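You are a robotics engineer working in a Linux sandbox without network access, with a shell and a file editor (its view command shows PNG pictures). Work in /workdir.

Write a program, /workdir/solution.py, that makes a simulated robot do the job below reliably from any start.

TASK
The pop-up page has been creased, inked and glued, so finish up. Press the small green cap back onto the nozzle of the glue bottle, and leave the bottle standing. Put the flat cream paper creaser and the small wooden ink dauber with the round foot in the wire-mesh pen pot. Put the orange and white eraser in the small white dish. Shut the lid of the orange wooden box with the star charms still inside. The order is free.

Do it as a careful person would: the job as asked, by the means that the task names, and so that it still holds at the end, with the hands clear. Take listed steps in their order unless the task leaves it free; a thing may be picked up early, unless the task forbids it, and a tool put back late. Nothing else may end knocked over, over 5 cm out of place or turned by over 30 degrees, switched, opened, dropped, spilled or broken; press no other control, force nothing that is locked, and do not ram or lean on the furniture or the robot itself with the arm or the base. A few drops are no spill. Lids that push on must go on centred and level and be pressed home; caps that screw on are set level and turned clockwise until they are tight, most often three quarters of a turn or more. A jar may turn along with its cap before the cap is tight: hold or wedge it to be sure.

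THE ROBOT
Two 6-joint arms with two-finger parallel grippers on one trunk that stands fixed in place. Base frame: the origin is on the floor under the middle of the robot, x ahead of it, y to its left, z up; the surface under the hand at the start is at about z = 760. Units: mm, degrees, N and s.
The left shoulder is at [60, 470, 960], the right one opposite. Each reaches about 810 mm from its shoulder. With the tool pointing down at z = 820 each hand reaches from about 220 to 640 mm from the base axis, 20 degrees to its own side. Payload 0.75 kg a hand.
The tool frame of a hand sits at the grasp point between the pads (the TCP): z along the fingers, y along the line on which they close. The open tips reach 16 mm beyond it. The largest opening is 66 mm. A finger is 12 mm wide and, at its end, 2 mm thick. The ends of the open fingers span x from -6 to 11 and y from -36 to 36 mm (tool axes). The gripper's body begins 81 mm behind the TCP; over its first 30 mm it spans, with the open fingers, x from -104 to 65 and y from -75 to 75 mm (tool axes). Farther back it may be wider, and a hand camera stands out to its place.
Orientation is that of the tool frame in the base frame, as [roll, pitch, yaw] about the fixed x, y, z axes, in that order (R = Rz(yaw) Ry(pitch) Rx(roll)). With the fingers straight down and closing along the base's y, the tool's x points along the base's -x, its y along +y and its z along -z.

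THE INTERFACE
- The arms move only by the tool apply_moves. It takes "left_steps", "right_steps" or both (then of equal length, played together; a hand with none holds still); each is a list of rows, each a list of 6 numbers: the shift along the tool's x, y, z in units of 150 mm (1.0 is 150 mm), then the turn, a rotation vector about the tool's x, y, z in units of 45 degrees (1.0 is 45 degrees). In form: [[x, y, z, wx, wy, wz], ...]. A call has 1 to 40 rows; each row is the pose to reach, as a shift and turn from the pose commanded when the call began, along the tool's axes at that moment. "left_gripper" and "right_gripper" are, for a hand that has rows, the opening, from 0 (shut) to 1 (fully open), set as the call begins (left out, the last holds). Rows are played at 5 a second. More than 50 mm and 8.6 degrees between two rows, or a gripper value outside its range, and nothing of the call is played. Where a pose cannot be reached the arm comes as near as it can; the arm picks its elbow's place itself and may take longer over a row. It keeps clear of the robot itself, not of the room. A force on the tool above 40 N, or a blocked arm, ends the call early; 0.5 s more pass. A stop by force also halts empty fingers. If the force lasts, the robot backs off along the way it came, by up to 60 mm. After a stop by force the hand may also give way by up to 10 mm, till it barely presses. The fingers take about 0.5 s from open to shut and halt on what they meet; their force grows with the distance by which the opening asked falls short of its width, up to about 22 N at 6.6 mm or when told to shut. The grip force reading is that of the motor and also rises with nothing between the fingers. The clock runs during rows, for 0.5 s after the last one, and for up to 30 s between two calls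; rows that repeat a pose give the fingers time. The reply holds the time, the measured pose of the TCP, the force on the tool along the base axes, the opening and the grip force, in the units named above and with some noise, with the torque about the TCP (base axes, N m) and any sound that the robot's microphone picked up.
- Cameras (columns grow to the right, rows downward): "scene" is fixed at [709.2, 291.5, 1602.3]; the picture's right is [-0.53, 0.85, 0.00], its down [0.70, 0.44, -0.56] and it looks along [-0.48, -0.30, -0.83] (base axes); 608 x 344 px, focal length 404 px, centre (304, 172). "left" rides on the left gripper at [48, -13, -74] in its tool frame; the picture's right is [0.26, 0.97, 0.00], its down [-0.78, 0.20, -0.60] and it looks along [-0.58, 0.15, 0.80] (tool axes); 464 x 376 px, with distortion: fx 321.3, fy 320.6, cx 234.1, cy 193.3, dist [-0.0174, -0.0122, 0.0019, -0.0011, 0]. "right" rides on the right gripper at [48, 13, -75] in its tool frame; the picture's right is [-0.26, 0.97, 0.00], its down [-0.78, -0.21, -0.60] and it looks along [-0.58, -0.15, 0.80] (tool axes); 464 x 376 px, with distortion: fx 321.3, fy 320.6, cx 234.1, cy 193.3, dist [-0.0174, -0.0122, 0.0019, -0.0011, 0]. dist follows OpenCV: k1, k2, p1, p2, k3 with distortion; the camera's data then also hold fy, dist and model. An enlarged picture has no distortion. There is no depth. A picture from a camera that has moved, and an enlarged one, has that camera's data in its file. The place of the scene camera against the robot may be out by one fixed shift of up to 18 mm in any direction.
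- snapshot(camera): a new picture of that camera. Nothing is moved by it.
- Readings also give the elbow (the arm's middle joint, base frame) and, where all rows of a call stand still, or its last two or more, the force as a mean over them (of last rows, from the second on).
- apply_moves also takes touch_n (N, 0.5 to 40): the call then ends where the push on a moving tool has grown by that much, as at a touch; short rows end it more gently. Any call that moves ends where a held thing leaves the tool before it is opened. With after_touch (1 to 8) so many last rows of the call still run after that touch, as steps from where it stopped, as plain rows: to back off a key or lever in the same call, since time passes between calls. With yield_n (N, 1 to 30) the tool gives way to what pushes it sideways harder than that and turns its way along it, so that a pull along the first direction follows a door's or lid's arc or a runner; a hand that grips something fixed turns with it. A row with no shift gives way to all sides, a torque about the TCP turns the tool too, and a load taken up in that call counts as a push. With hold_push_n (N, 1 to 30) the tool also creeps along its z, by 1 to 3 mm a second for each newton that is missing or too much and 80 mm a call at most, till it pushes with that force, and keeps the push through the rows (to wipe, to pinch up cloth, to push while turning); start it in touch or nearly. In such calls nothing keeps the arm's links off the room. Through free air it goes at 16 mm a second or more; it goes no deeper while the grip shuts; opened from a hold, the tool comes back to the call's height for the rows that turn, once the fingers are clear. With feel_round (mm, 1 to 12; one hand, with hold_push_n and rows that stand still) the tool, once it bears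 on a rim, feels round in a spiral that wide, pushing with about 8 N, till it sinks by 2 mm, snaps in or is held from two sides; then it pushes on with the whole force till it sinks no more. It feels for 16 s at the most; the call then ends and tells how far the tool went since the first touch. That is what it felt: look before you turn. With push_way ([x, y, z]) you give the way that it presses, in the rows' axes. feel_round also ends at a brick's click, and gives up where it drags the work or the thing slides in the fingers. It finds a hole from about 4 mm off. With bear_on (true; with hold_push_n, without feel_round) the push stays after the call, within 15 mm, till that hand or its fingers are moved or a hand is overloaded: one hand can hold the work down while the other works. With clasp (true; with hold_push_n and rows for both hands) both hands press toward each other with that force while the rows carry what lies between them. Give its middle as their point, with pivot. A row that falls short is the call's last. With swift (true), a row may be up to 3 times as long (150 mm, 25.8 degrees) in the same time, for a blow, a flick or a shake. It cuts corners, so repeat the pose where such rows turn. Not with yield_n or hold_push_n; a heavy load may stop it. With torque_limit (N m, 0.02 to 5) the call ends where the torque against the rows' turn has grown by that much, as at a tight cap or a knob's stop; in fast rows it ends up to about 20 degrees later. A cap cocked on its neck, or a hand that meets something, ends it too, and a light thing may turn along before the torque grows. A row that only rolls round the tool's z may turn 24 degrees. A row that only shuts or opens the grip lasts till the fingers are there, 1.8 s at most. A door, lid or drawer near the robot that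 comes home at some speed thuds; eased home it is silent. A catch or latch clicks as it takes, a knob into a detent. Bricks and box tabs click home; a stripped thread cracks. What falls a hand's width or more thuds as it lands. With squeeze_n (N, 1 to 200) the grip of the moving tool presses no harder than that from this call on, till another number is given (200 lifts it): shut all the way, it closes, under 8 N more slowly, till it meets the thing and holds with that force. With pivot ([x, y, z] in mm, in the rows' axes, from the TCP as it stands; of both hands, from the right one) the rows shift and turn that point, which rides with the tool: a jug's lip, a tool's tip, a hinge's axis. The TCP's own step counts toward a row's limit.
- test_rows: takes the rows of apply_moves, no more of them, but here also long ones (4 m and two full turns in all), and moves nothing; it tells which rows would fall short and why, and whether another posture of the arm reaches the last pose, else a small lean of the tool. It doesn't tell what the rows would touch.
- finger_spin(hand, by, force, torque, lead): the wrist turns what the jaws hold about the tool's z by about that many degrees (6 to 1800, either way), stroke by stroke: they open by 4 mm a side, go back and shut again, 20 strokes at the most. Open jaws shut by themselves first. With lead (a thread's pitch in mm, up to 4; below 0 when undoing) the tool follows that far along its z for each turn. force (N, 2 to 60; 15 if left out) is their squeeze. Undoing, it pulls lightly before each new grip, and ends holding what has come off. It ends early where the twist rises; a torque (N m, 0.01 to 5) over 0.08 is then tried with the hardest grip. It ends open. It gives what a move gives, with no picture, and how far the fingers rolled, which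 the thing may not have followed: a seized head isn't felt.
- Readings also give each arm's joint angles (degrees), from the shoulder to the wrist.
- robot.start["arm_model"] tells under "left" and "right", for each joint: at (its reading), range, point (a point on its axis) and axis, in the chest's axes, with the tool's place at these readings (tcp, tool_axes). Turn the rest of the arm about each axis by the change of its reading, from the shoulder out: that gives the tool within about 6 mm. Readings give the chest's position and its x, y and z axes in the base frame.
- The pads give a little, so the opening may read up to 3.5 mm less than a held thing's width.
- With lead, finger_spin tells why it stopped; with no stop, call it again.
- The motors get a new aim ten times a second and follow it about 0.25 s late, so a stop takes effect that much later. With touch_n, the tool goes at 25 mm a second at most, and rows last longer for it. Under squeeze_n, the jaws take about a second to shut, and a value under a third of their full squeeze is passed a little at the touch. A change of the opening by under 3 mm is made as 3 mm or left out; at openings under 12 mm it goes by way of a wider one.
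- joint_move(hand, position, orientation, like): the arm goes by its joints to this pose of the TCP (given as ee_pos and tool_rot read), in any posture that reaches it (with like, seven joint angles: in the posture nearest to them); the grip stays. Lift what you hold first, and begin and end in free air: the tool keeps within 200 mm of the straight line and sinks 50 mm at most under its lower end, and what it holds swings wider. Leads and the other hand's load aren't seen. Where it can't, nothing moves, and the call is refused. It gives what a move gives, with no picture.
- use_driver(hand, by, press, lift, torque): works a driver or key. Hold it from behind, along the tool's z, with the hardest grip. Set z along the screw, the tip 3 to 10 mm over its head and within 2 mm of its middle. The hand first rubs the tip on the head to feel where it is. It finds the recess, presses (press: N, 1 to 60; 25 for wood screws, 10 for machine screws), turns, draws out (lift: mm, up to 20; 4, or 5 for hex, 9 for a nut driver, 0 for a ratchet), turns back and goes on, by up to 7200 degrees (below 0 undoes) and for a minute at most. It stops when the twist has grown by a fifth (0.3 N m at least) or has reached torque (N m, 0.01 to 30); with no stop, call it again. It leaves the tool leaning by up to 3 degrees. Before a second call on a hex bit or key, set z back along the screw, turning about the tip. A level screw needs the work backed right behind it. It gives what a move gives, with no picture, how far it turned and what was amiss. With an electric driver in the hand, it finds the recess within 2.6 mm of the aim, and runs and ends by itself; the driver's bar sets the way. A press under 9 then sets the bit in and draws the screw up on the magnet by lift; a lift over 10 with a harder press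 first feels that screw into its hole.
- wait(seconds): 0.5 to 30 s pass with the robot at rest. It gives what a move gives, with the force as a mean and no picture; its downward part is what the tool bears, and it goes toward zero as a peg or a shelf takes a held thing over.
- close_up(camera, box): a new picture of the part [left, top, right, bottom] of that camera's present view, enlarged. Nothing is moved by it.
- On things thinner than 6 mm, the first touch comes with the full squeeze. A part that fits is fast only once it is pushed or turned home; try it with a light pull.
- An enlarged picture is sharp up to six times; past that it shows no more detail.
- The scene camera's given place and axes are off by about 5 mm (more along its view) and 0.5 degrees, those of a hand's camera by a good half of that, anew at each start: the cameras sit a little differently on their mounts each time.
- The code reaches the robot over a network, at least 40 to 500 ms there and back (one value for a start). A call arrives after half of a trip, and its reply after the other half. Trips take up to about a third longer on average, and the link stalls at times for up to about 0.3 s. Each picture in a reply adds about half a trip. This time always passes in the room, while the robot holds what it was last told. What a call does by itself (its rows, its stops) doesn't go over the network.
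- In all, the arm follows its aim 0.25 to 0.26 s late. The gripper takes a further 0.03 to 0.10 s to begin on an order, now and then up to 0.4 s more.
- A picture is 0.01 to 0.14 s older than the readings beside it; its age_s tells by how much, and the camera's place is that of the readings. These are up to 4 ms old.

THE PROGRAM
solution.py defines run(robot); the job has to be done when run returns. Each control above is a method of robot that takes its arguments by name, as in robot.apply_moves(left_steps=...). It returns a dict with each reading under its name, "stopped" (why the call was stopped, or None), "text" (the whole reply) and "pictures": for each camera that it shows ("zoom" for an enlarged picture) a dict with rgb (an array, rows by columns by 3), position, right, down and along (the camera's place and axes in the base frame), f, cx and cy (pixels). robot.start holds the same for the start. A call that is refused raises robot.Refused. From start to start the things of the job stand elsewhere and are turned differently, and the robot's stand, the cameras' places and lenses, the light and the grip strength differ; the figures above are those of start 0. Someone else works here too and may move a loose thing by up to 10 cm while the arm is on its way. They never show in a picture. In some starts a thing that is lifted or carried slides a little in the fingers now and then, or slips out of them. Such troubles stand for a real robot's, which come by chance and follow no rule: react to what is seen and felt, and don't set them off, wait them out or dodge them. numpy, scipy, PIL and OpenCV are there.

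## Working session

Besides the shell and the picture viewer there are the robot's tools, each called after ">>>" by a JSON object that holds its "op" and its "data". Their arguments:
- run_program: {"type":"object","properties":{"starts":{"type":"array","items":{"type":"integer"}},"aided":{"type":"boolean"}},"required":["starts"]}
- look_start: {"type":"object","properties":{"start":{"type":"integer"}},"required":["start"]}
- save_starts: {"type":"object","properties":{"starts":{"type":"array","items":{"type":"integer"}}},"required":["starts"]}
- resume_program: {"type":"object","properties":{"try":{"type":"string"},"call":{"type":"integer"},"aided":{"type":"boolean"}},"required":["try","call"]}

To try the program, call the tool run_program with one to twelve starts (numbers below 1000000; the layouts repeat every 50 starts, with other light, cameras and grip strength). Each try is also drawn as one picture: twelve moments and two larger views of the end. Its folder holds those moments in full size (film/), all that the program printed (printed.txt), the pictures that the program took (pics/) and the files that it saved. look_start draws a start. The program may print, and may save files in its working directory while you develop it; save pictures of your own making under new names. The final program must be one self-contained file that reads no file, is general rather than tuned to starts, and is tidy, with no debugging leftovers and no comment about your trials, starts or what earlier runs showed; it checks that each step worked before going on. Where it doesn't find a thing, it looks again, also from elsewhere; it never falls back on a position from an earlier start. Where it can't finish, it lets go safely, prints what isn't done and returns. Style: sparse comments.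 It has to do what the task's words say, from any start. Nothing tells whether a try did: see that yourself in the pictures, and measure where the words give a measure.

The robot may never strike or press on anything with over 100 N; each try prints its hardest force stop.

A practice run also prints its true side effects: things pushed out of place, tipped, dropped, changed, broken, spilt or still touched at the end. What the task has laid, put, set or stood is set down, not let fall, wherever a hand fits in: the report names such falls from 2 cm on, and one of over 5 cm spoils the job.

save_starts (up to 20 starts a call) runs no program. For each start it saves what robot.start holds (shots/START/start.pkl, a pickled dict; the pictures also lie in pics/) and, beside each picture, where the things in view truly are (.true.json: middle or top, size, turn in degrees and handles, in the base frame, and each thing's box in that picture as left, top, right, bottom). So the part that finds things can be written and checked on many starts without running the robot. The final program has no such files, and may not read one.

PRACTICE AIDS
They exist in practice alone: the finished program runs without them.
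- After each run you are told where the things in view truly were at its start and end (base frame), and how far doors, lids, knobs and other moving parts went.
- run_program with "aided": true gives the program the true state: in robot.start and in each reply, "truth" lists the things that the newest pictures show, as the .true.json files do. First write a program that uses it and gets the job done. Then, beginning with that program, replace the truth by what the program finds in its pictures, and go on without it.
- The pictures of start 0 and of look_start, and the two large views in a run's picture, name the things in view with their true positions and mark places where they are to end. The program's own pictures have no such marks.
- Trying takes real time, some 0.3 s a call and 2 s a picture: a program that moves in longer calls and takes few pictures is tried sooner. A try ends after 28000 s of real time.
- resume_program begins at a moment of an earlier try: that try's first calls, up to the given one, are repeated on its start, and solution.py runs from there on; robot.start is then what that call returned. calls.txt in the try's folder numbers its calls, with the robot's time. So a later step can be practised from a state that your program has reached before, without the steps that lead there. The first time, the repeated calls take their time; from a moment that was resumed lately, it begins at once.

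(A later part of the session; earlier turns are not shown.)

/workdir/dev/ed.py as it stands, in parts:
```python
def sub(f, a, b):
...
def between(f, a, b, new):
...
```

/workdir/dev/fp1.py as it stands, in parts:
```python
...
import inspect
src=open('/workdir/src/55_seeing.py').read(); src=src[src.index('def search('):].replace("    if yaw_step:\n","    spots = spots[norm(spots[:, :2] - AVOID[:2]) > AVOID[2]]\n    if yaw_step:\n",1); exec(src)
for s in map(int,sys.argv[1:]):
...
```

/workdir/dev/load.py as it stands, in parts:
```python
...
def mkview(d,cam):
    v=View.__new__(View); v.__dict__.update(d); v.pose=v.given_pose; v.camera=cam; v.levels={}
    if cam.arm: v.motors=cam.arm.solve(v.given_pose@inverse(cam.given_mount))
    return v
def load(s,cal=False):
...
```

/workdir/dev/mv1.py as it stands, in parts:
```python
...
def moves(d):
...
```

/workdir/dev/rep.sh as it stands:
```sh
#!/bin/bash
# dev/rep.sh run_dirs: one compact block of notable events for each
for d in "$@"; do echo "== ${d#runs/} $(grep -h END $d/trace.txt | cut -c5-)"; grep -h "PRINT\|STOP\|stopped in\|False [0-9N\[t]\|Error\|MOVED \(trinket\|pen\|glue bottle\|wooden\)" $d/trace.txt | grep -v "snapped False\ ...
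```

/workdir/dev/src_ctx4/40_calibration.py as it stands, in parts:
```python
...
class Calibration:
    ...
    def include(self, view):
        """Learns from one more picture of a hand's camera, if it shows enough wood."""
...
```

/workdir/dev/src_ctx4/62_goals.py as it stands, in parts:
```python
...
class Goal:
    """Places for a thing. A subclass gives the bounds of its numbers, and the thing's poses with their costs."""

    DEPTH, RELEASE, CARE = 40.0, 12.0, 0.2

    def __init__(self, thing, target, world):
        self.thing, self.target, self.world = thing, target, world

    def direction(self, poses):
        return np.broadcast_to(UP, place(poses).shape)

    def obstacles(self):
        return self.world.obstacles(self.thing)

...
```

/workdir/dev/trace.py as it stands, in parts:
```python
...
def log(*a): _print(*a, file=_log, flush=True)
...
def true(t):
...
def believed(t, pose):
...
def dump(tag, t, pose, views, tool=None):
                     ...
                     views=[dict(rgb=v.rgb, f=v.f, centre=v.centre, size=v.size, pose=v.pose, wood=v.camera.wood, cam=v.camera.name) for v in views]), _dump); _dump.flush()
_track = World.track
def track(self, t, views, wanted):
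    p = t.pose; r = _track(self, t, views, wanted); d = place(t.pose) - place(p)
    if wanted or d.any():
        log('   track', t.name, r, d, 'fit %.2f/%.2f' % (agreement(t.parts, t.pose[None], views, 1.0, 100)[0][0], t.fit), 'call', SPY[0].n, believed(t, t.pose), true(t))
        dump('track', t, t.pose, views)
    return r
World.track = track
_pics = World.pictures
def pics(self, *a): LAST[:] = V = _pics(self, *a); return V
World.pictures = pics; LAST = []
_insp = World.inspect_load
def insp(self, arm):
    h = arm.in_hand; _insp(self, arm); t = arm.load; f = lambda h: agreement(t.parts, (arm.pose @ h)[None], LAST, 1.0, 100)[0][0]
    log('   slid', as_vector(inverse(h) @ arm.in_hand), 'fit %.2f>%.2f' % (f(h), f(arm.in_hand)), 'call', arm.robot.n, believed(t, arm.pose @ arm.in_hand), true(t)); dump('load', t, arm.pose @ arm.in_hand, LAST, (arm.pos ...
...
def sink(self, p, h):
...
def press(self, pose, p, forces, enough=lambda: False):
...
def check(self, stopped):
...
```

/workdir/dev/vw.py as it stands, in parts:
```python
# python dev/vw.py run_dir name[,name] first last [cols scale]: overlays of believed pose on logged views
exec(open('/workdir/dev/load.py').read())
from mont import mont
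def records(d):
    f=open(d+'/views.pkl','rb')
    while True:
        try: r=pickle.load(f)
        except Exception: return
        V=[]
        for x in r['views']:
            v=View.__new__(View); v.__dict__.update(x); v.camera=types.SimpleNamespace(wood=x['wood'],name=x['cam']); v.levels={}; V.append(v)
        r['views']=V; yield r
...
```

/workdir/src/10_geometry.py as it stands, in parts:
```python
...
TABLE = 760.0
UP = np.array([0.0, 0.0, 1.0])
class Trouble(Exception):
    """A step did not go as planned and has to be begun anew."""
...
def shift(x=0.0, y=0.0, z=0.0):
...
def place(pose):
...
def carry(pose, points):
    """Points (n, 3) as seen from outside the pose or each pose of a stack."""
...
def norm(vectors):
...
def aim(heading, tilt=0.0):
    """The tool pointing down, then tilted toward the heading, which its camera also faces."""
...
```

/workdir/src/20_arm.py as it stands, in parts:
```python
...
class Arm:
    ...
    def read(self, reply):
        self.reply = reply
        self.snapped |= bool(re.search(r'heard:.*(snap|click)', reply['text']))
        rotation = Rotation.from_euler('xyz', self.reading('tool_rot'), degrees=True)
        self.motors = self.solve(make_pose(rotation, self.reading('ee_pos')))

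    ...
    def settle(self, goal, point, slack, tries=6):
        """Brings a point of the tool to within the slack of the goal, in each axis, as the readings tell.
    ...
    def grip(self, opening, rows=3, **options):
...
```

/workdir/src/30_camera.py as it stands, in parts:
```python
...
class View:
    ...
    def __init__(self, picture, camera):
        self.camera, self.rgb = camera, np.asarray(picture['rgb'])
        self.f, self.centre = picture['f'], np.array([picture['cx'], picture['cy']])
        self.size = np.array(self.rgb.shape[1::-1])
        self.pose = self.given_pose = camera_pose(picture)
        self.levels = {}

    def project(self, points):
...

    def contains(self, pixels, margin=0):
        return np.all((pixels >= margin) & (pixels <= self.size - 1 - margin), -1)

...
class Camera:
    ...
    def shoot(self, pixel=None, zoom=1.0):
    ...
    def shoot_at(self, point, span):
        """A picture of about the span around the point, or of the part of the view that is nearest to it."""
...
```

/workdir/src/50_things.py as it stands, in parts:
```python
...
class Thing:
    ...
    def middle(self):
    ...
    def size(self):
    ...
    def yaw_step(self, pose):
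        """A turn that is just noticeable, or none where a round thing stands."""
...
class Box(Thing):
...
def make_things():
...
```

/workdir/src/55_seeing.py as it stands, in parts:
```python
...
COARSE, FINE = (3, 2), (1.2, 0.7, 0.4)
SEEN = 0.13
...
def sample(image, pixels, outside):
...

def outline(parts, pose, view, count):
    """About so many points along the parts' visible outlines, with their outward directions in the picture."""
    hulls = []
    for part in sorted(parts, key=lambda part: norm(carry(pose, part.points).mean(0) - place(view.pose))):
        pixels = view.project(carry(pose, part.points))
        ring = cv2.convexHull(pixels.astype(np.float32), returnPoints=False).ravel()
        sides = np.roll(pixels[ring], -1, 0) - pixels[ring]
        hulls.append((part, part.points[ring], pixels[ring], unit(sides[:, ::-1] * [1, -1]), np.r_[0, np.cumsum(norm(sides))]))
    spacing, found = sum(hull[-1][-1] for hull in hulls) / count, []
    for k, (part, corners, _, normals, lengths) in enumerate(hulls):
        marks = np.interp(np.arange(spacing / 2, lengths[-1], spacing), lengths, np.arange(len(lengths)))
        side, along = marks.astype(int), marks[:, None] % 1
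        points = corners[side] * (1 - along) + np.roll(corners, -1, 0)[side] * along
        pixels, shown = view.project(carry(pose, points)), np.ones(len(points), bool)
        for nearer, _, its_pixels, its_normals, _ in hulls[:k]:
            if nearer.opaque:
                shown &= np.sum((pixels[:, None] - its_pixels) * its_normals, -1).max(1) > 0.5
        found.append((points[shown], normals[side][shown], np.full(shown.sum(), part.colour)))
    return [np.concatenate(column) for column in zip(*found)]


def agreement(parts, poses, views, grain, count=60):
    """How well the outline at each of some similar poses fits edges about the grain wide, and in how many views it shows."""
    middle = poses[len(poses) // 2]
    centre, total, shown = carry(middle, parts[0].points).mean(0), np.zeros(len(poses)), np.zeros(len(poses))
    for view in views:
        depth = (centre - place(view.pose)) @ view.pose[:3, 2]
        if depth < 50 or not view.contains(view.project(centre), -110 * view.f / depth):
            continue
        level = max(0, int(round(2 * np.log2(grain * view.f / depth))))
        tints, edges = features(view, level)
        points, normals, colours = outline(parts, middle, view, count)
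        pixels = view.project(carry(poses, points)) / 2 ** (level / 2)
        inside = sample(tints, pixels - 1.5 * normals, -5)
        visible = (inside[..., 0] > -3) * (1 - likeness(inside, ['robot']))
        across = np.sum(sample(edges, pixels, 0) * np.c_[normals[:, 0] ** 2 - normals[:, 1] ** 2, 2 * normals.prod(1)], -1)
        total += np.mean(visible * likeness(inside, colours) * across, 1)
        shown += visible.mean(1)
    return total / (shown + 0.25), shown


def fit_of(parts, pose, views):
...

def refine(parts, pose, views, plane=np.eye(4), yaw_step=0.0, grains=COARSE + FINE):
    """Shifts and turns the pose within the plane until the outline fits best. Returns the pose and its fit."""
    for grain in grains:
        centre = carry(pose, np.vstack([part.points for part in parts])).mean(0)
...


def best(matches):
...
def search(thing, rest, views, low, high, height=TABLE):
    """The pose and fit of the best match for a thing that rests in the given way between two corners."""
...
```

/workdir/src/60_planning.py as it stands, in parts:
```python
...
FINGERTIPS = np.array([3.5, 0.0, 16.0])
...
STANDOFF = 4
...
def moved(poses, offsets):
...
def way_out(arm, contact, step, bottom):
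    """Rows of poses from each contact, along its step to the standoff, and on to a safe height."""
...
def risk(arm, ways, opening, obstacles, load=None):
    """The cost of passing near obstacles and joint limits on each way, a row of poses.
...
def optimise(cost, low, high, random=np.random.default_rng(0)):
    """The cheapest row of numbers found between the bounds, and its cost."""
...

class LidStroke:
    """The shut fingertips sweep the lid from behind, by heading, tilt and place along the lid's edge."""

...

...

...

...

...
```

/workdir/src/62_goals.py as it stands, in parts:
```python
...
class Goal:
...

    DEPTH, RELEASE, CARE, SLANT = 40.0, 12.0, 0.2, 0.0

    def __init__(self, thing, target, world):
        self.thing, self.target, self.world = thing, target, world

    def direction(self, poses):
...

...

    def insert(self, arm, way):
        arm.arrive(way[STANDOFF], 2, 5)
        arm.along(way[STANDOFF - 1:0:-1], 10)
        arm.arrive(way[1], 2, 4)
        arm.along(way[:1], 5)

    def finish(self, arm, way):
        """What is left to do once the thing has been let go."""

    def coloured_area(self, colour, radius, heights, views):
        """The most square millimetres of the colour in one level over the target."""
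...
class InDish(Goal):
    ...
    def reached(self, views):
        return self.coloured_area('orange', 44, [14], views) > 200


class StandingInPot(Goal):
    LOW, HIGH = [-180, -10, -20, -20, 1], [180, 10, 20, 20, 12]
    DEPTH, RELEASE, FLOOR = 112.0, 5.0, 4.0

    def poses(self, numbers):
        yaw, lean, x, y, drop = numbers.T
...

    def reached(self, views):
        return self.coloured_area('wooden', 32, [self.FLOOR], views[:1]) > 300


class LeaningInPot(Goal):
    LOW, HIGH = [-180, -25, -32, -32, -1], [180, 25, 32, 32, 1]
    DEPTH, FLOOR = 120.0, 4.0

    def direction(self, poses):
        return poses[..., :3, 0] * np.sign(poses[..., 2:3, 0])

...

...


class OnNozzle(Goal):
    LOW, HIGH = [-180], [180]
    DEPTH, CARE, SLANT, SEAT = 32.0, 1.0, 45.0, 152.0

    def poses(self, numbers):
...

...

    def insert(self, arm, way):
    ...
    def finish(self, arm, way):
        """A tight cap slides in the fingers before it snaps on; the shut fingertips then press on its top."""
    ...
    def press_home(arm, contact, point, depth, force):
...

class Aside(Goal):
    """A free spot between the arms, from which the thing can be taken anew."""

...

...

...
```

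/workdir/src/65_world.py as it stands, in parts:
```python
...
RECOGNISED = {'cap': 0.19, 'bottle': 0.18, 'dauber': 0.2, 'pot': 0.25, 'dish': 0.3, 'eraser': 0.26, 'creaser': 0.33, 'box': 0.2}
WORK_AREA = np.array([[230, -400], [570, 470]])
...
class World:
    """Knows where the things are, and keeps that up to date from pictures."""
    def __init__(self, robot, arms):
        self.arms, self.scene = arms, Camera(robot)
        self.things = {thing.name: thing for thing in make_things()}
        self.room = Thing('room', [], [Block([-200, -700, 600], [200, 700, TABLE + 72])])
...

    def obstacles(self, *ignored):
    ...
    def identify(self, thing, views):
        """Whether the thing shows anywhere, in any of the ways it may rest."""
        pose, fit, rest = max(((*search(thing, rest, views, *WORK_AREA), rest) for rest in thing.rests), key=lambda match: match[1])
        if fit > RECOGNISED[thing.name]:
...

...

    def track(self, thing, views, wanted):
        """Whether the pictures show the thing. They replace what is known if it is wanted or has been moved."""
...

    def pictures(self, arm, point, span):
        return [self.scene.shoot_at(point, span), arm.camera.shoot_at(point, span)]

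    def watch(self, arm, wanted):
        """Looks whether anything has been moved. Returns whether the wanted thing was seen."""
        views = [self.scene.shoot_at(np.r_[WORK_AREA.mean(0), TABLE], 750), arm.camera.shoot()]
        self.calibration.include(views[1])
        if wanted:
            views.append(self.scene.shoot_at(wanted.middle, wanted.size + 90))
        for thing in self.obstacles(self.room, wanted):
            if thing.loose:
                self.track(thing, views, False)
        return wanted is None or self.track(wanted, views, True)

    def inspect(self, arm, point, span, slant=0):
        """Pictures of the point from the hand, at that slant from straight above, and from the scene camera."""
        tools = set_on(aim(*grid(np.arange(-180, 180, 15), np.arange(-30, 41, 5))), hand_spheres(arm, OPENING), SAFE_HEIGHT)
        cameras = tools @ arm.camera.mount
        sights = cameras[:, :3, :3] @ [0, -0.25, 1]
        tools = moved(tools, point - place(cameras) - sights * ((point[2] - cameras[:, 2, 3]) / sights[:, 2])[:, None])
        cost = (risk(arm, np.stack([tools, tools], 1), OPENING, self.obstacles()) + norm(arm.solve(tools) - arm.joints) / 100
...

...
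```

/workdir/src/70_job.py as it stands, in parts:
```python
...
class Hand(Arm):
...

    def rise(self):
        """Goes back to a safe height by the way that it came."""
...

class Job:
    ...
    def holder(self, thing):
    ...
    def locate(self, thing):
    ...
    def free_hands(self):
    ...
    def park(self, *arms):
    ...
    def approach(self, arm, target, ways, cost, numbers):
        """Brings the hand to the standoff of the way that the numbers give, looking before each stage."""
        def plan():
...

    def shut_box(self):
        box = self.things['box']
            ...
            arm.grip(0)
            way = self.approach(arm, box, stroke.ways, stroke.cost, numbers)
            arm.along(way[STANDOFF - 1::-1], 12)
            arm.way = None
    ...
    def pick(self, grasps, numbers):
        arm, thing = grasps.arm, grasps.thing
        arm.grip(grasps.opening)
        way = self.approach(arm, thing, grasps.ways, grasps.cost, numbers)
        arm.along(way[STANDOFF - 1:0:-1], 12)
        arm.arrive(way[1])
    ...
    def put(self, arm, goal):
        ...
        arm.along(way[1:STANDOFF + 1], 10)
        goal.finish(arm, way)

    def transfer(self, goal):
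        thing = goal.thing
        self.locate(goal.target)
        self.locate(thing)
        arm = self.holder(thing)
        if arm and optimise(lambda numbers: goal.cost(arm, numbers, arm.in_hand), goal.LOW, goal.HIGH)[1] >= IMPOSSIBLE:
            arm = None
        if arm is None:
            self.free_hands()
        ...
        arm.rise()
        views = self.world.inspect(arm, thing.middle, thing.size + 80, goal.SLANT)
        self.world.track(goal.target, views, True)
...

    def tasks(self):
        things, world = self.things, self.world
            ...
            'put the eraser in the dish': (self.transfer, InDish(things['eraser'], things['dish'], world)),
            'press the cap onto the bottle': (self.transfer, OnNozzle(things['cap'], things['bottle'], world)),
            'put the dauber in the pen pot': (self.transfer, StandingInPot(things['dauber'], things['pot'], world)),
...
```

View /workdir/dev/m.png

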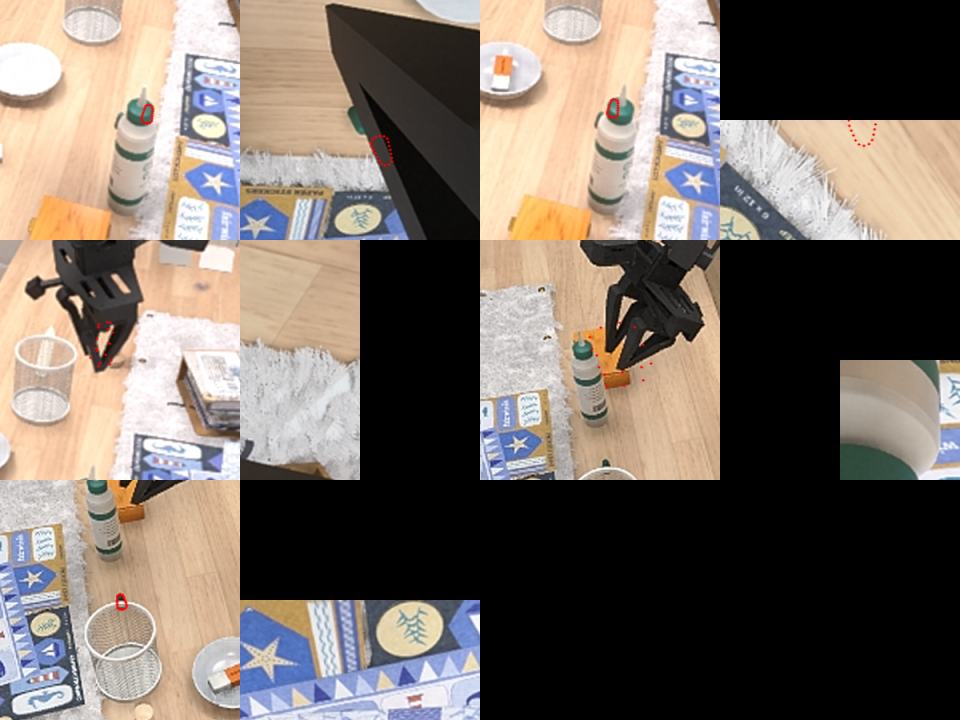

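```bash
cd /workdir && export OMP_NUM_THREADS=1; python - <<'EOF'
exec(open('/workdir/dev/ed.py').read())
sub('30_camera.py', "        self.levels = {}\n", "        self.levels, self.cover = {}, None\n")
sub('30_camera.py', "    def contains(", '''    def depth(self, points):
        return (points - place(self.pose)) @ self.pose[:3, 2]

    def contains(''')
S='55_seeing.py'
sub(S, "def outline(", '''def mark_cover(views, things):
    """Notes in the pictures where the things may hide another, and how far away they are."""
    parts = [carry(thing.pose, part.points) for thing in things for part in thing.parts if part.opaque]
    for view in views:
        cover = np.full(view.size[::-1], 1e4, np.float32)
        for points in sorted(parts, key=lambda points: -view.depth(points).mean()):
            if view.depth(points).min() > 20:
                cv2.fillConvexPoly(cover, cv2.convexHull(view.project(points).astype(np.int32)), view.depth(points).mean())
        view.cover = cv2.erode(cover, np.ones((5, 5)))


def outline(''')
sub(S, "        depth = (centre - place(view.pose)) @ view.pose[:3, 2]\n", "        depth = view.depth(centre)\n")
sub(S, "        across = np.sum(", '''        if view.cover is not None:
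            visible *= sample(view.cover, pixels * 2 ** (level / 2), 1e4) > depth - 20
        across = np.sum(''')
sub(S, "def refine(", '''def visibility(parts, pose, views):
    return agreement(parts, pose[None], views, 3)[1][0]


def refine(''')
W='65_world.py'
sub(W, '''        pose, fit, rest = max(''', '''        mark_cover(views, self.obstacles(thing))
        pose, fit, rest = max(''')
between(W, "    def track(", "    def pictures(", '''    def track(self, thing, views):
        """Whether the pictures show the thing at or near its place, which they then correct."""
        mark_cover(views, self.obstacles(thing))
        pose, fit = best(refine(thing.parts, thing.pose, views, yaw_step=thing.yaw_step(thing.pose), grains=grains)
                         for grains in (COARSE + FINE, FINE))
        if fit < 0.6 * thing.fit:
            pose, fit = best([(pose, fit), self.search_nearby(thing, views)])
        if fit > 0.75 * RECOGNISED[thing.name]:
            thing.pose = pose
        return thing.pose is pose

    def check_place(self, thing, views):
        """Corrects the place of a thing that is clearly gone from there and clearly seen nearby."""
        mark_cover(views, self.obstacles(thing))
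        if visibility(thing.parts, thing.pose, views) > 0.75 and refine(thing.parts, thing.pose, views, grains=FINE)[1] < 0.3 * thing.fit:
            pose, fit = self.search_nearby(thing, views)
            if fit > 0.6 * thing.fit and visibility(thing.parts, pose, views) > 0.75:
                thing.pose = pose

    def search_nearby(self, thing, views):
        pose, fit = search(thing, thing.rest, views, thing.middle[:2] - 125, thing.middle[:2] + 125, thing.bottom)
        return pose, fit * (fit > RECOGNISED[thing.name])

''')
between(W, "    def watch(", "    def inspect(", '''    def watch(self, arm, wanted):
        """Looks whether anything has been moved. Returns whether the wanted thing was seen at rest."""
        views = [self.scene.shoot_at(np.r_[WORK_AREA.mean(0), TABLE], 750), arm.camera.shoot()]
        self.calibration.include(views[1])
        for thing in self.obstacles(self.room, wanted):
            if thing.loose:
                self.check_place(thing, views)
        if wanted is None:
            return True
        for span in (wanted.size + 90, wanted.size + 200, wanted.size + 90):
            before = wanted.pose
            if self.track(wanted, [self.scene.shoot_at(wanted.middle, span), views[1]]) and norm(place(wanted.pose) - place(before)) < 3:
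                return True
            views[1] = arm.camera.shoot()
        return False

''')
sub(W, "self.things = {thing.name: thing for thing in make_things()}", "self.things = {thing.name: thing for thing in sorted(make_things(), key=lambda thing: -thing.size)}")

G='62_goals.py'
sub(G, '''    def finish(self, arm, way):
        """What is left to do once the thing has been let go."""

''', '')
between(G, "    def insert(self, arm, way):\n        arm.snapped", "class Aside(", '''    def insert(self, arm, way):
        arm.press_home(way[0], place(arm.in_hand), self.DEPTH, 14)

    def reached(self, views):
        self.thing.pose, fit = refine(self.thing.parts, self.poses(np.zeros((1, 1)))[0][0], views)
        return fit > 2 * SEEN


''')
sub(G, "    DEPTH, RELEASE, CARE, SLANT = 40.0, 12.0, 0.2, 0.0\n", "    DEPTH, RELEASE, CARE = 40.0, 12.0, 0.2\n    VIEW = 15, 140, 0  # height, span and slant of the look that checks the result\n")
sub(G, "    DEPTH, CARE, SLANT, SEAT = 32.0, 1.0, 45.0, 152.0\n", "    DEPTH, CARE, SEAT = 32.0, 1.0, 152.0\n    VIEW = 150, 110, 45\n")
sub(G, "    DEPTH, RELEASE, FLOOR = 112.0, 5.0, 4.0\n", "    DEPTH, RELEASE, FLOOR = 112.0, 5.0, 4.0\n    VIEW = 50, 160, 0\n")
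sub(G, "    DEPTH, FLOOR = 120.0, 4.0\n", "    DEPTH, FLOOR = 120.0, 4.0\n    VIEW = 70, 160, 0\n")
sub(G, "        self.thing, self.target, self.world = thing, target, world\n", "        self.thing, self.target, self.world, self.done = thing, target, world, False\n")
sub(G, "        return self.coloured_area('wooden', 32, [self.FLOOR], views[:1]) > 300\n", '''        floor = place(self.target.pose) + self.FLOOR * UP
        self.thing.pose = best([(shift(*floor), SEEN), search(self.thing, np.eye(4), views[:1], floor[:2] - 24, floor[:2] + 25, floor[2])])[0]
        return self.coloured_area('wooden', 32, [self.FLOOR], views[:1]) > 300
''')
sub(G, "        return self.coloured_area('orange', 44, [14], views) > 200\n", '''        self.thing.pose = shift(z=self.FLOOR) @ self.target.pose
        return self.coloured_area('orange', 44, [10, 16, 22], views) > 200
''')
sub('20_arm.py', "self.snapped |= bool(re.search(r'heard:.*(snap|click)', reply['text']))", "self.snapped |= bool(re.search('heard:.*snap', reply['text']))")

P='60_planning.py'
sub(P, "class LidStroke:", '''class Poke:
    """The lowest edge of the shut fingertips bears on the top of a thing, by heading and tilt."""

    LOW, HIGH = [-180, -40], [180, 40]
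    DEPTH = 20.0

    def __init__(self, arm, thing, height, world):
        self.arm, self.thing, self.height, self.world = arm, thing, height, world

    @staticmethod
    def edge(tilt):
        return FINGERTIPS + np.multiply.outer(np.clip(tilt / 2, -5, 5), [1, 0, 0])

    def ways(self, numbers):
        heading, tilt = numbers.T
        top = place(self.thing.pose) + self.height * UP
        poses = shift(*top) @ aim(heading, tilt) @ shift(*-self.edge(tilt).T)
        return way_out(self.arm, poses, np.tile(self.DEPTH * UP, (len(poses), 1)), top[2])

    def cost(self, numbers):
        return risk(self.arm, self.ways(numbers)[:, STANDOFF - 1:], 0, self.world.obstacles()) + (numbers[:, 1] / 15) ** 2


class LidStroke:''')

J='70_job.py'
sub(J, "    def rise(self):", '''    def press_home(self, contact, point, depth, force):
        """Brings a point of the tool straight down on its place at the contact pose, and presses until something snaps."""
        goal = carry(contact, point[None])[0]
        self.settle(goal + depth * UP, point, np.array([0.7, 0.7, 4]))
        for height in (9, -7):
            self.check(self.sink(point, goal[2] + height))
            if not -4 < self.height(point) - goal[2] < max(height, 1) + 4.5:
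                raise Trouble('the hand came down beside its aim')
        touch = self.height(point)
        self.press(contact, point, range(4, force + 1, 2), lambda: self.snapped or self.height(point) < touch - 4)

    def rise(self):''')
between(J, "    def shut_box(", "            way = self.approach(arm, box", '''    def reach_for(self, target, moves):
        """Brings the shut fingers to the standoff of the cheapest of the moves. Returns that move, its numbers and its way."""
        self.free_hands()
        numbers, _, move = min(((*optimise(move.cost, move.LOW, move.HIGH), move) for move in moves), key=lambda plan: plan[1])
        move.arm.grip(0)
        return move, numbers, self.approach(move.arm, target, move.ways, move.cost, numbers)

    def shut_box(self):
        box = self.things['box']
        self.locate(box)
        if box.angle > Box.SHUT:
''')
sub(J, "            way = self.approach(arm, box, stroke.ways, stroke.cost, numbers)\n", '''            stroke, numbers, way = self.reach_for(box, [LidStroke(arm, box, self.world) for arm in self.arms])
            arm = stroke.arm
''')
sub(J, "        goal.finish(arm, way)\n", "")
sub(J, '''            arm.grip(grasps.opening)
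            raise Trouble(f'the fingers missed''', '''            arm.grip(grasps.opening)
            thing.pose = None
            raise Trouble(f'the fingers missed''')
sub(J, '''        self.locate(goal.target)
        self.locate(thing)
        arm = self.holder(thing)
''', '''        self.locate(goal.target)
        arm = self.holder(thing)
        if goal.done or (thing.pose is None and arm is None and self.verify(goal)):
            return
        self.locate(thing)
''')
between(J, "        views = self.world.inspect(arm, thing.middle", "    def tasks(", '''        if not self.verify(goal):
            raise Trouble(f'the {thing.name} is not in its place')

    def verify(self, goal):
        """Whether a look shows the thing in its place; if not, it counts as lost."""
        self.free_hands()
        height, span, slant = goal.VIEW
        arm = min(self.arms, key=lambda arm: norm(place(arm.pose) - goal.target.middle))
        self.park(*(other for other in self.arms if other is not arm))
        goal.thing.pose, goal.thing.loose = None, False
        views = self.world.inspect(arm, place(goal.target.pose) + height * UP, span, slant)
        goal.done = self.world.track(goal.target, views) and goal.reached(views)
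        if not goal.done:
            goal.thing.pose = None
        return goal.done

    def cap_bottle(self, goal):
        """A tight cap slides in the fingers before it snaps on; the shut fingertips then press on its top."""
        self.transfer(goal)
        if not any(arm.snapped for arm in self.arms):
            pokes = [Poke(arm, goal.target, goal.SEAT + goal.thing.size, self.world) for arm in self.arms]
            poke, numbers, way = self.reach_for(goal.target, pokes)
            goal.done = False
            goal.thing.pose = None
            poke.arm.press_home(way[0], poke.edge(numbers[1]), poke.DEPTH, 30)
            poke.arm.rise()
            if not (self.verify(goal) and poke.arm.snapped):
                raise Trouble('the cap has not snapped on')

''')
sub(J, "(self.transfer, OnNozzle(", "(self.cap_bottle, OnNozzle(")

s=open('dev/trace.py').read()
i=s.index("_track = World.track"); j=s.index("_pics = World.pictures")
s=s[:i]+'''_track = World.track
def track(self, t, views):
    p = t.pose; r = _track(self, t, views); d = place(t.pose) - place(p)
    log('   track', t.name, r, d, 'fit %.2f/%.2f' % (fit_of(t.parts, t.pose, views), t.fit), 'call', SPY[0].n, believed(t, t.pose), true(t))
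    dump('track', t, t.pose, views)
    return r
World.track = track
_cp = World.check_place
def cp(self, t, views):
    p = t.pose; _cp(self, t, views)
    if t.pose is not p: log('   RELOCATED', t.name, place(t.pose) - place(p), 'fit %.2f/%.2f' % (fit_of(t.parts, t.pose, views), t.fit), 'call', SPY[0].n, believed(t, t.pose), true(t)); dump('moved', t, t.pose, views)
World.check_place = cp
'''+s[j:]
s=s.replace("agreement(t.parts, (arm.pose @ h)[None], LAST, 1.0, 100)[0][0]","fit_of(t.shaded_parts, arm.pose @ h, LAST)")
open('dev/trace.py','w').write(s)
s=open('dev/vw.py').read().replace("v.levels={};","v.levels={}; v.cover=None;"); open('dev/vw.py','w').write(s)
s=open('dev/load.py').read().replace("v.levels={}\n","v.levels={}; v.cover=None\n"); open('dev/load.py','w').write(s)
EOF
sed -i 's/MOVED \\(trinket/RELOC\\|MOVED \\(trinket/' dev/rep.sh
sed -n '/def shut_box/,/def plan_pick/p;/def transfer/,/def verify/p' src/70_job.py; for s in 15 18; do grep -h "sink\|missed the noz\|slid.*\] y-\?[0-9]* t[0-9] true.*9[45][0-9]\.0\]\|track bottle" runs/022_start$s/trace.txt | cut -c1-150 | head -9; done
```

```text
    def shut_box(self):
        box = self.things['box']
        self.locate(box)
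        if box.angle > Box.SHUT:
            stroke, numbers, way = self.reach_for(box, [LidStroke(arm, box, self.world) for arm in self.arms])
            arm = stroke.arm
            arm.along(way[STANDOFF - 1::-1], 12)
            arm.way = None
            arm.along(stroke.arcs(numbers[None])[0, -2::-1], 8)
            arm.press(arm.pose, FINGERTIPS, [4, 8])
            arm.rise()
            self.world.measure_lid(self.world.inspect(arm, place(box.pose) + 30 * UP, 180))
        if box.angle > Box.SHUT:
            raise Trouble('the lid is still open')

    def plan_pick(self, goal):
    def transfer(self, goal):
        thing = goal.thing
        self.locate(goal.target)
        arm = self.holder(thing)
        if goal.done or (thing.pose is None and arm is None and self.verify(goal)):
            return
        self.locate(thing)
        if arm and optimise(lambda numbers: goal.cost(arm, numbers, arm.in_hand), goal.LOW, goal.HIGH)[1] >= IMPOSSIBLE:
            arm = None
        if arm is None:
            self.free_hands()
            cost, *grasp = self.plan_pick(goal)
            if cost >= IMPOSSIBLE:
                self.pick(*self.plan_pick(Aside(thing, self.world))[1:])
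                self.free_hands()
                cost, *grasp = self.plan_pick(goal)
            arm = self.pick(*grasp)
        self.put(arm, goal)
        arm.rise()
        if not self.verify(goal):
            raise Trouble(f'the {thing.name} is not in its place')

    def verify(self, goal):
   track bottle True [-0.8 -0.2  0. ] fit 0.44/0.37 call 166 [433.4 -83.3 845. ] y0 t0 true [438.0, -81.0, 845.0] y76.0 t0 @166
   track bottle True [ 0.1 -0.1  0. ] fit 0.44/0.37 call 170 [433.6 -83.5 845. ] y0 t0 true [438.0, -81.0, 845.0] y76.0 t0 @170
   slid [ 0.5  1.   0.7  0.  -0.   0. ] fit 0.35>0.43 call 172 [434.4 -83.3 952.9] y-42 t0 true [438.0, -82.0, 953.0] y-133.0 t1 @172
   sink to 921.0 [433.2 -83.2 930.6] F [-8.7 -9.1 10.5]
PRINT Trying again: the cap missed the nozzle.
   track bottle True [0. 0. 0.] fit 0.44/0.37 call 182 [433.6 -83.5 845. ] y0 t0 true [438.0, -81.0, 845.0] y76.0 t0 @182
   track bottle True [ 0.  -0.1  0. ] fit 0.44/0.37 call 186 [433.6 -83.6 845. ] y0 t0 true [438.0, -81.0, 845.0] y76.0 t0 @186
   slid [-0. -0.  0. -0.  0.  0.] fit 0.46>0.46 call 188 [433.3 -83.1 952.6] y-74 t0 true [436.0, -82.0, 952.0] y-165.0 t0 @188
   sink to 921.0 [435.4 -84.2 930.6] F [-6.8 -8.3 10.6]
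   track bottle True [-0.2 -0.8  0. ] fit 0.49/0.42 call 164 [505.3 -79.7 845. ] y0 t0 true [503.0, -76.0, 845.0] y125.0 t0 @164
   track bottle True [0. 0. 0.] fit 0.46/0.42 call 168 [505.3 -79.7 845. ] y0 t0 true [503.0, -76.0, 845.0] y125.0 t0 @168
   slid [ 0.5  0.1 -0.1  0.  -0.  -0. ] fit 0.47>0.49 call 170 [505.2 -81.3 949.4] y5 t0 true [503.0, -79.0, 949.0] y-86.0 t1 @170
   sink to 921.0 [506.4 -80.1 930.1] F [-11.5 -11.3   6.1]
PRINT Trying again: the cap missed the nozzle.
   track bottle True [0. 0. 0.] fit 0.46/0.42 call 181 [505.3 -79.7 845. ] y0 t0 true [503.0, -76.0, 845.0] y125.0 t0 @181
   track bottle True [-0.2  0.2  0. ] fit 0.46/0.42 call 185 [505.1 -79.5 845. ] y0 t0 true [503.0, -76.0, 845.0] y125.0 t0 @185
   slid [ 0.  0.  0. -0.  0. -0.] fit 0.45>0.45 call 187 [504.1 -79.9 949.6] y-3 t1 true [502.0, -78.0, 950.0] y-94.0 t1 @187
   sink to 921.0 [504.7 -79.6 918.2] F [1.8 2.6 5.4]
```

```bash
cd /workdir && ls && wc -l src/*.py
```

```text
dev
pics
runs
shots
solution.py
src
start0
   89 src/10_geometry.py
  223 src/20_arm.py
   81 src/30_camera.py
  184 src/40_calibration.py
  128 src/50_things.py
  172 src/55_seeing.py
  205 src/60_planning.py
  130 src/62_goals.py
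  158 src/65_world.py
  266 src/70_job.py
 1636 total
```

```bash
cd /workdir && cat src/70_job.py
```

```text
# ---------------------------------------------------------------- the job

class Hand(Arm):
    """An arm that knows what it holds, and how to move over the table."""

    load = in_hand = way = None

    def check(self, stopped):
        if self.load and self.width < 0.4 * self.load.width:
            name, self.load = self.load.name, None
            raise Trouble(f'the {name} slipped out of the fingers')
        if stopped:
            raise Trouble(f'the arm stopped: {stopped}')

    def lifted(self, poses):
        bottom = lowest(poses, hand_spheres(self, OPENING))
        if self.load:
            bottom = np.minimum(bottom, lowest(poses @ self.in_hand, thing_spheres(self.load)))
        return lifted(self, poses, bottom)

    def travel(self, target):
        """Goes from one pose high over the table to another."""
        path = subdivide(np.array([self.joints, self.solve(target)]), 12)
        if np.abs(path[-1] - path[0]).max() > 3:
            raised = self.solve(self.lifted(self.forward(path)))
            raised += 360 * np.round((path - raised) / 360)
            self.check(self.follow(np.clip(raised, *(self.limits + self.offsets[:, None] + [-4, 4]).T)[1:], 36))

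    def go_to(self, x, y, z, heading, tilt):
        self.travel(shift(x, self.sign * y, z) @ aim(self.sign * heading, tilt))

    def along(self, way, step=20.0):
        self.check(self.follow(np.vstack([self.line(end, start) for start, end in zip([self.pose, *way], way)]), step))

    def arrive(self, target, sideways=1.0, vertical=3.0):
        self.settle(carry(target, FINGERTIPS[None])[0], FINGERTIPS, np.array([sideways, sideways, vertical]))

    def press_home(self, contact, point, depth, force):
        """Brings a point of the tool straight down on its place at the contact pose, and presses until something snaps."""
        goal = carry(contact, point[None])[0]
        self.settle(goal + depth * UP, point, np.array([0.7, 0.7, 4]))
        for height in (9, -7):
            self.check(self.sink(point, goal[2] + height))
            if not -4 < self.height(point) - goal[2] < max(height, 1) + 4.5:
                raise Trouble('the hand came down beside its aim')
        touch = self.height(point)
        self.press(contact, point, range(4, force + 1, 2), lambda: self.snapped or self.height(point) < touch - 4)

    def rise(self):
        """Goes back to a safe height by the way that it came."""
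        if self.way is not None:
            higher = self.way[self.way[:, 2, 3] > self.pose[2, 3] + 3]
            if len(higher):
                self.along(higher, 15)
        if self.lifted(self.pose)[2, 3] > self.pose[2, 3] + 8:
            self.along([self.lifted(self.pose)])
        self.way = None
        self.anchor()


class Job:
    def __init__(self, robot):
        self.refusal = robot.Refused
        self.arms = [Hand(robot, side) for side in ('left', 'right')]
        self.world = World(robot, self.arms)
        self.things = self.world.things

    def attempt(self, step, *arguments):
        """Whether the step succeeded within a few tries."""
        for _ in range(8):
            try:
                for arm in self.arms:
                    arm.rise()
                step(*arguments)
                return True
            except (Trouble, self.refusal) as trouble:
                print(f'Trying again: {trouble}.')
        return False

    def look_around(self):
        views = self.world.calibrate()
        for thing in self.things.values():
            self.world.identify(thing, views)
        for view in views:
            view.levels.clear()

    def holder(self, thing):
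        return next((arm for arm in self.arms if arm.load is thing), None)

    def locate(self, thing):
        if thing.pose is None and not self.holder(thing):
            self.free_hands()
            if not self.world.identify(thing, sum(self.world.survey(LOOKOUTS), [])):
                raise Trouble(f'the {thing.name} is nowhere to be seen')

    def free_hands(self):
        for arm in self.arms:
            if arm.load:
                self.put(arm, Aside(arm.load, self.world))
                arm.rise()

    def park(self, *arms):
        for arm in arms:
            arm.go_to(*PARKING)

    def approach(self, arm, target, ways, cost, numbers):
        """Brings the hand to the standoff of the way that the numbers give, looking before each stage."""

        def plan():
            if cost(numbers[None])[0] >= IMPOSSIBLE:
                raise Trouble('the way is not free')
            return ways(numbers[None])[0]

        way = plan()
        self.park(*(other for other in self.arms if other is not arm))
        arm.travel(way[-1])
        for last in (False, True):
            seen = self.world.watch(arm, target)
            if last and not seen:
                target.pose = None
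                raise Trouble(f'the {target.name} is not where it was')
            if last and arm.load:
                self.world.inspect_load(arm)
            before, way = way, plan()
            if np.abs(as_vector(inverse(before[0]) @ way[0])).max() > 14:
                raise Trouble('something has shifted')
            arm.way = way
            arm.along(way[STANDOFF:STANDOFF + 1] if last else way[:STANDOFF - 1:-1])
        return way

    def reach_for(self, target, moves):
        """Brings the shut fingers to the standoff of the cheapest of the moves. Returns that move, its numbers and its way."""
        self.free_hands()
        numbers, _, move = min(((*optimise(move.cost, move.LOW, move.HIGH), move) for move in moves), key=lambda plan: plan[1])
        move.arm.grip(0)
        return move, numbers, self.approach(move.arm, target, move.ways, move.cost, numbers)

    def shut_box(self):
        box = self.things['box']
        self.locate(box)
        if box.angle > Box.SHUT:
            stroke, numbers, way = self.reach_for(box, [LidStroke(arm, box, self.world) for arm in self.arms])
            arm = stroke.arm
            arm.along(way[STANDOFF - 1::-1], 12)
            arm.way = None
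            arm.along(stroke.arcs(numbers[None])[0, -2::-1], 8)
            arm.press(arm.pose, FINGERTIPS, [4, 8])
            arm.rise()
            self.world.measure_lid(self.world.inspect(arm, place(box.pose) + 30 * UP, 180))
        if box.angle > Box.SHUT:
            raise Trouble('the lid is still open')

    def plan_pick(self, goal):
        """The cost, the grasps and the numbers of the best grasp, of either hand, from which the goal can be reached."""
        plans = []
        for arm in self.arms:
            grasps = Grasps(arm, goal.thing, self.world)

            def cost(numbers):
                in_hand = inverse(grasps.poses(numbers[:, :4])) @ goal.thing.pose
                return grasps.cost(numbers[:, :4]) + goal.cost(arm, numbers[:, 4:], in_hand)

            numbers, total = optimise(cost, grasps.LOW + goal.LOW, grasps.HIGH + goal.HIGH)
            plans.append((total, grasps, numbers[:4]))
        return min(plans, key=lambda plan: plan[0])

    def pick(self, grasps, numbers):
        arm, thing = grasps.arm, grasps.thing
        arm.grip(grasps.opening)
        way = self.approach(arm, thing, grasps.ways, grasps.cost, numbers)
        arm.along(way[STANDOFF - 1:0:-1], 12)
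        arm.arrive(way[1])
        arm.along(way[:1], 5)
        arm.arrive(way[0], 1.2, 1.6)
        arm.grip(0, rows=5)
        if abs(arm.width - thing.width + 1) > 5:
            arm.grip(grasps.opening)
            thing.pose = None
            raise Trouble(f'the fingers missed the {thing.name}')
        in_hand = inverse(arm.pose) @ thing.pose
        off_centre = np.interp(numbers[3], [0, 1], carry(in_hand, thing.grips)[:, 1])
        arm.load, arm.in_hand, thing.pose = thing, shift(y=-off_centre) @ in_hand, None
        arm.rise()
        return arm

    def put(self, arm, goal):
        def cost(numbers):
            return goal.cost(arm, numbers, arm.in_hand)

        thing, (numbers, _) = arm.load, optimise(cost, goal.LOW, goal.HIGH)
        way = self.approach(arm, goal.target, lambda numbers: goal.ways(arm, numbers, arm.in_hand), cost, numbers)
        goal.insert(arm, way)
        thing.pose, thing.loose, arm.load = arm.pose @ arm.in_hand, goal.target is None, None
        if thing.loose:
            thing.rest, thing.pose = thing.rests[0], goal.poses(numbers[None])[0][0]
        arm.grip(arm.width + goal.RELEASE, rows=5)
        arm.along(way[1:STANDOFF + 1], 10)

    def transfer(self, goal):
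        thing = goal.thing
        self.locate(goal.target)
        arm = self.holder(thing)
        if goal.done or (thing.pose is None and arm is None and self.verify(goal)):
            return
        self.locate(thing)
        if arm and optimise(lambda numbers: goal.cost(arm, numbers, arm.in_hand), goal.LOW, goal.HIGH)[1] >= IMPOSSIBLE:
            arm = None
        if arm is None:
            self.free_hands()
            cost, *grasp = self.plan_pick(goal)
            if cost >= IMPOSSIBLE:
                self.pick(*self.plan_pick(Aside(thing, self.world))[1:])
                self.free_hands()
                cost, *grasp = self.plan_pick(goal)
            arm = self.pick(*grasp)
        self.put(arm, goal)
        arm.rise()
        if not self.verify(goal):
            raise Trouble(f'the {thing.name} is not in its place')

    def verify(self, goal):
        """Whether a look shows the thing in its place; if not, it counts as lost."""
        self.free_hands()
        height, span, slant = goal.VIEW
        arm = min(self.arms, key=lambda arm: norm(place(arm.pose) - goal.target.middle))
        self.park(*(other for other in self.arms if other is not arm))
        goal.thing.pose, goal.thing.loose = None, False
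        views = self.world.inspect(arm, place(goal.target.pose) + height * UP, span, slant)
        goal.done = self.world.track(goal.target, views) and goal.reached(views)
        if not goal.done:
            goal.thing.pose = None
        return goal.done

    def cap_bottle(self, goal):
        """A tight cap slides in the fingers before it snaps on; the shut fingertips then press on its top."""
        self.transfer(goal)
        if not any(arm.snapped for arm in self.arms):
            pokes = [Poke(arm, goal.target, goal.SEAT + goal.thing.size, self.world) for arm in self.arms]
            poke, numbers, way = self.reach_for(goal.target, pokes)
            goal.done = False
            goal.thing.pose = None
            poke.arm.press_home(way[0], poke.edge(numbers[1]), poke.DEPTH, 30)
            poke.arm.rise()
            if not (self.verify(goal) and poke.arm.snapped):
                raise Trouble('the cap has not snapped on')

    def tasks(self):
        things, world = self.things, self.world
        return {
            'shut the lid of the box': (self.shut_box,),
            'put the eraser in the dish': (self.transfer, InDish(things['eraser'], things['dish'], world)),
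            'press the cap onto the bottle': (self.cap_bottle, OnNozzle(things['cap'], things['bottle'], world)),
            'put the dauber in the pen pot': (self.transfer, StandingInPot(things['dauber'], things['pot'], world)),
            'put the creaser in the pen pot': (self.transfer, LeaningInPot(things['creaser'], things['pot'], world)),
        }


def run(robot):
    job = Job(robot)
    tasks = job.tasks()
    if job.attempt(job.look_around):
        for _ in range(2):
            tasks = {name: task for name, task in tasks.items() if not job.attempt(*task)}
    job.attempt(job.free_hands)
    job.attempt(job.park, *job.arms)
    print('Not done: ' + '; '.join(tasks) + '.' if tasks else 'All done.')
```

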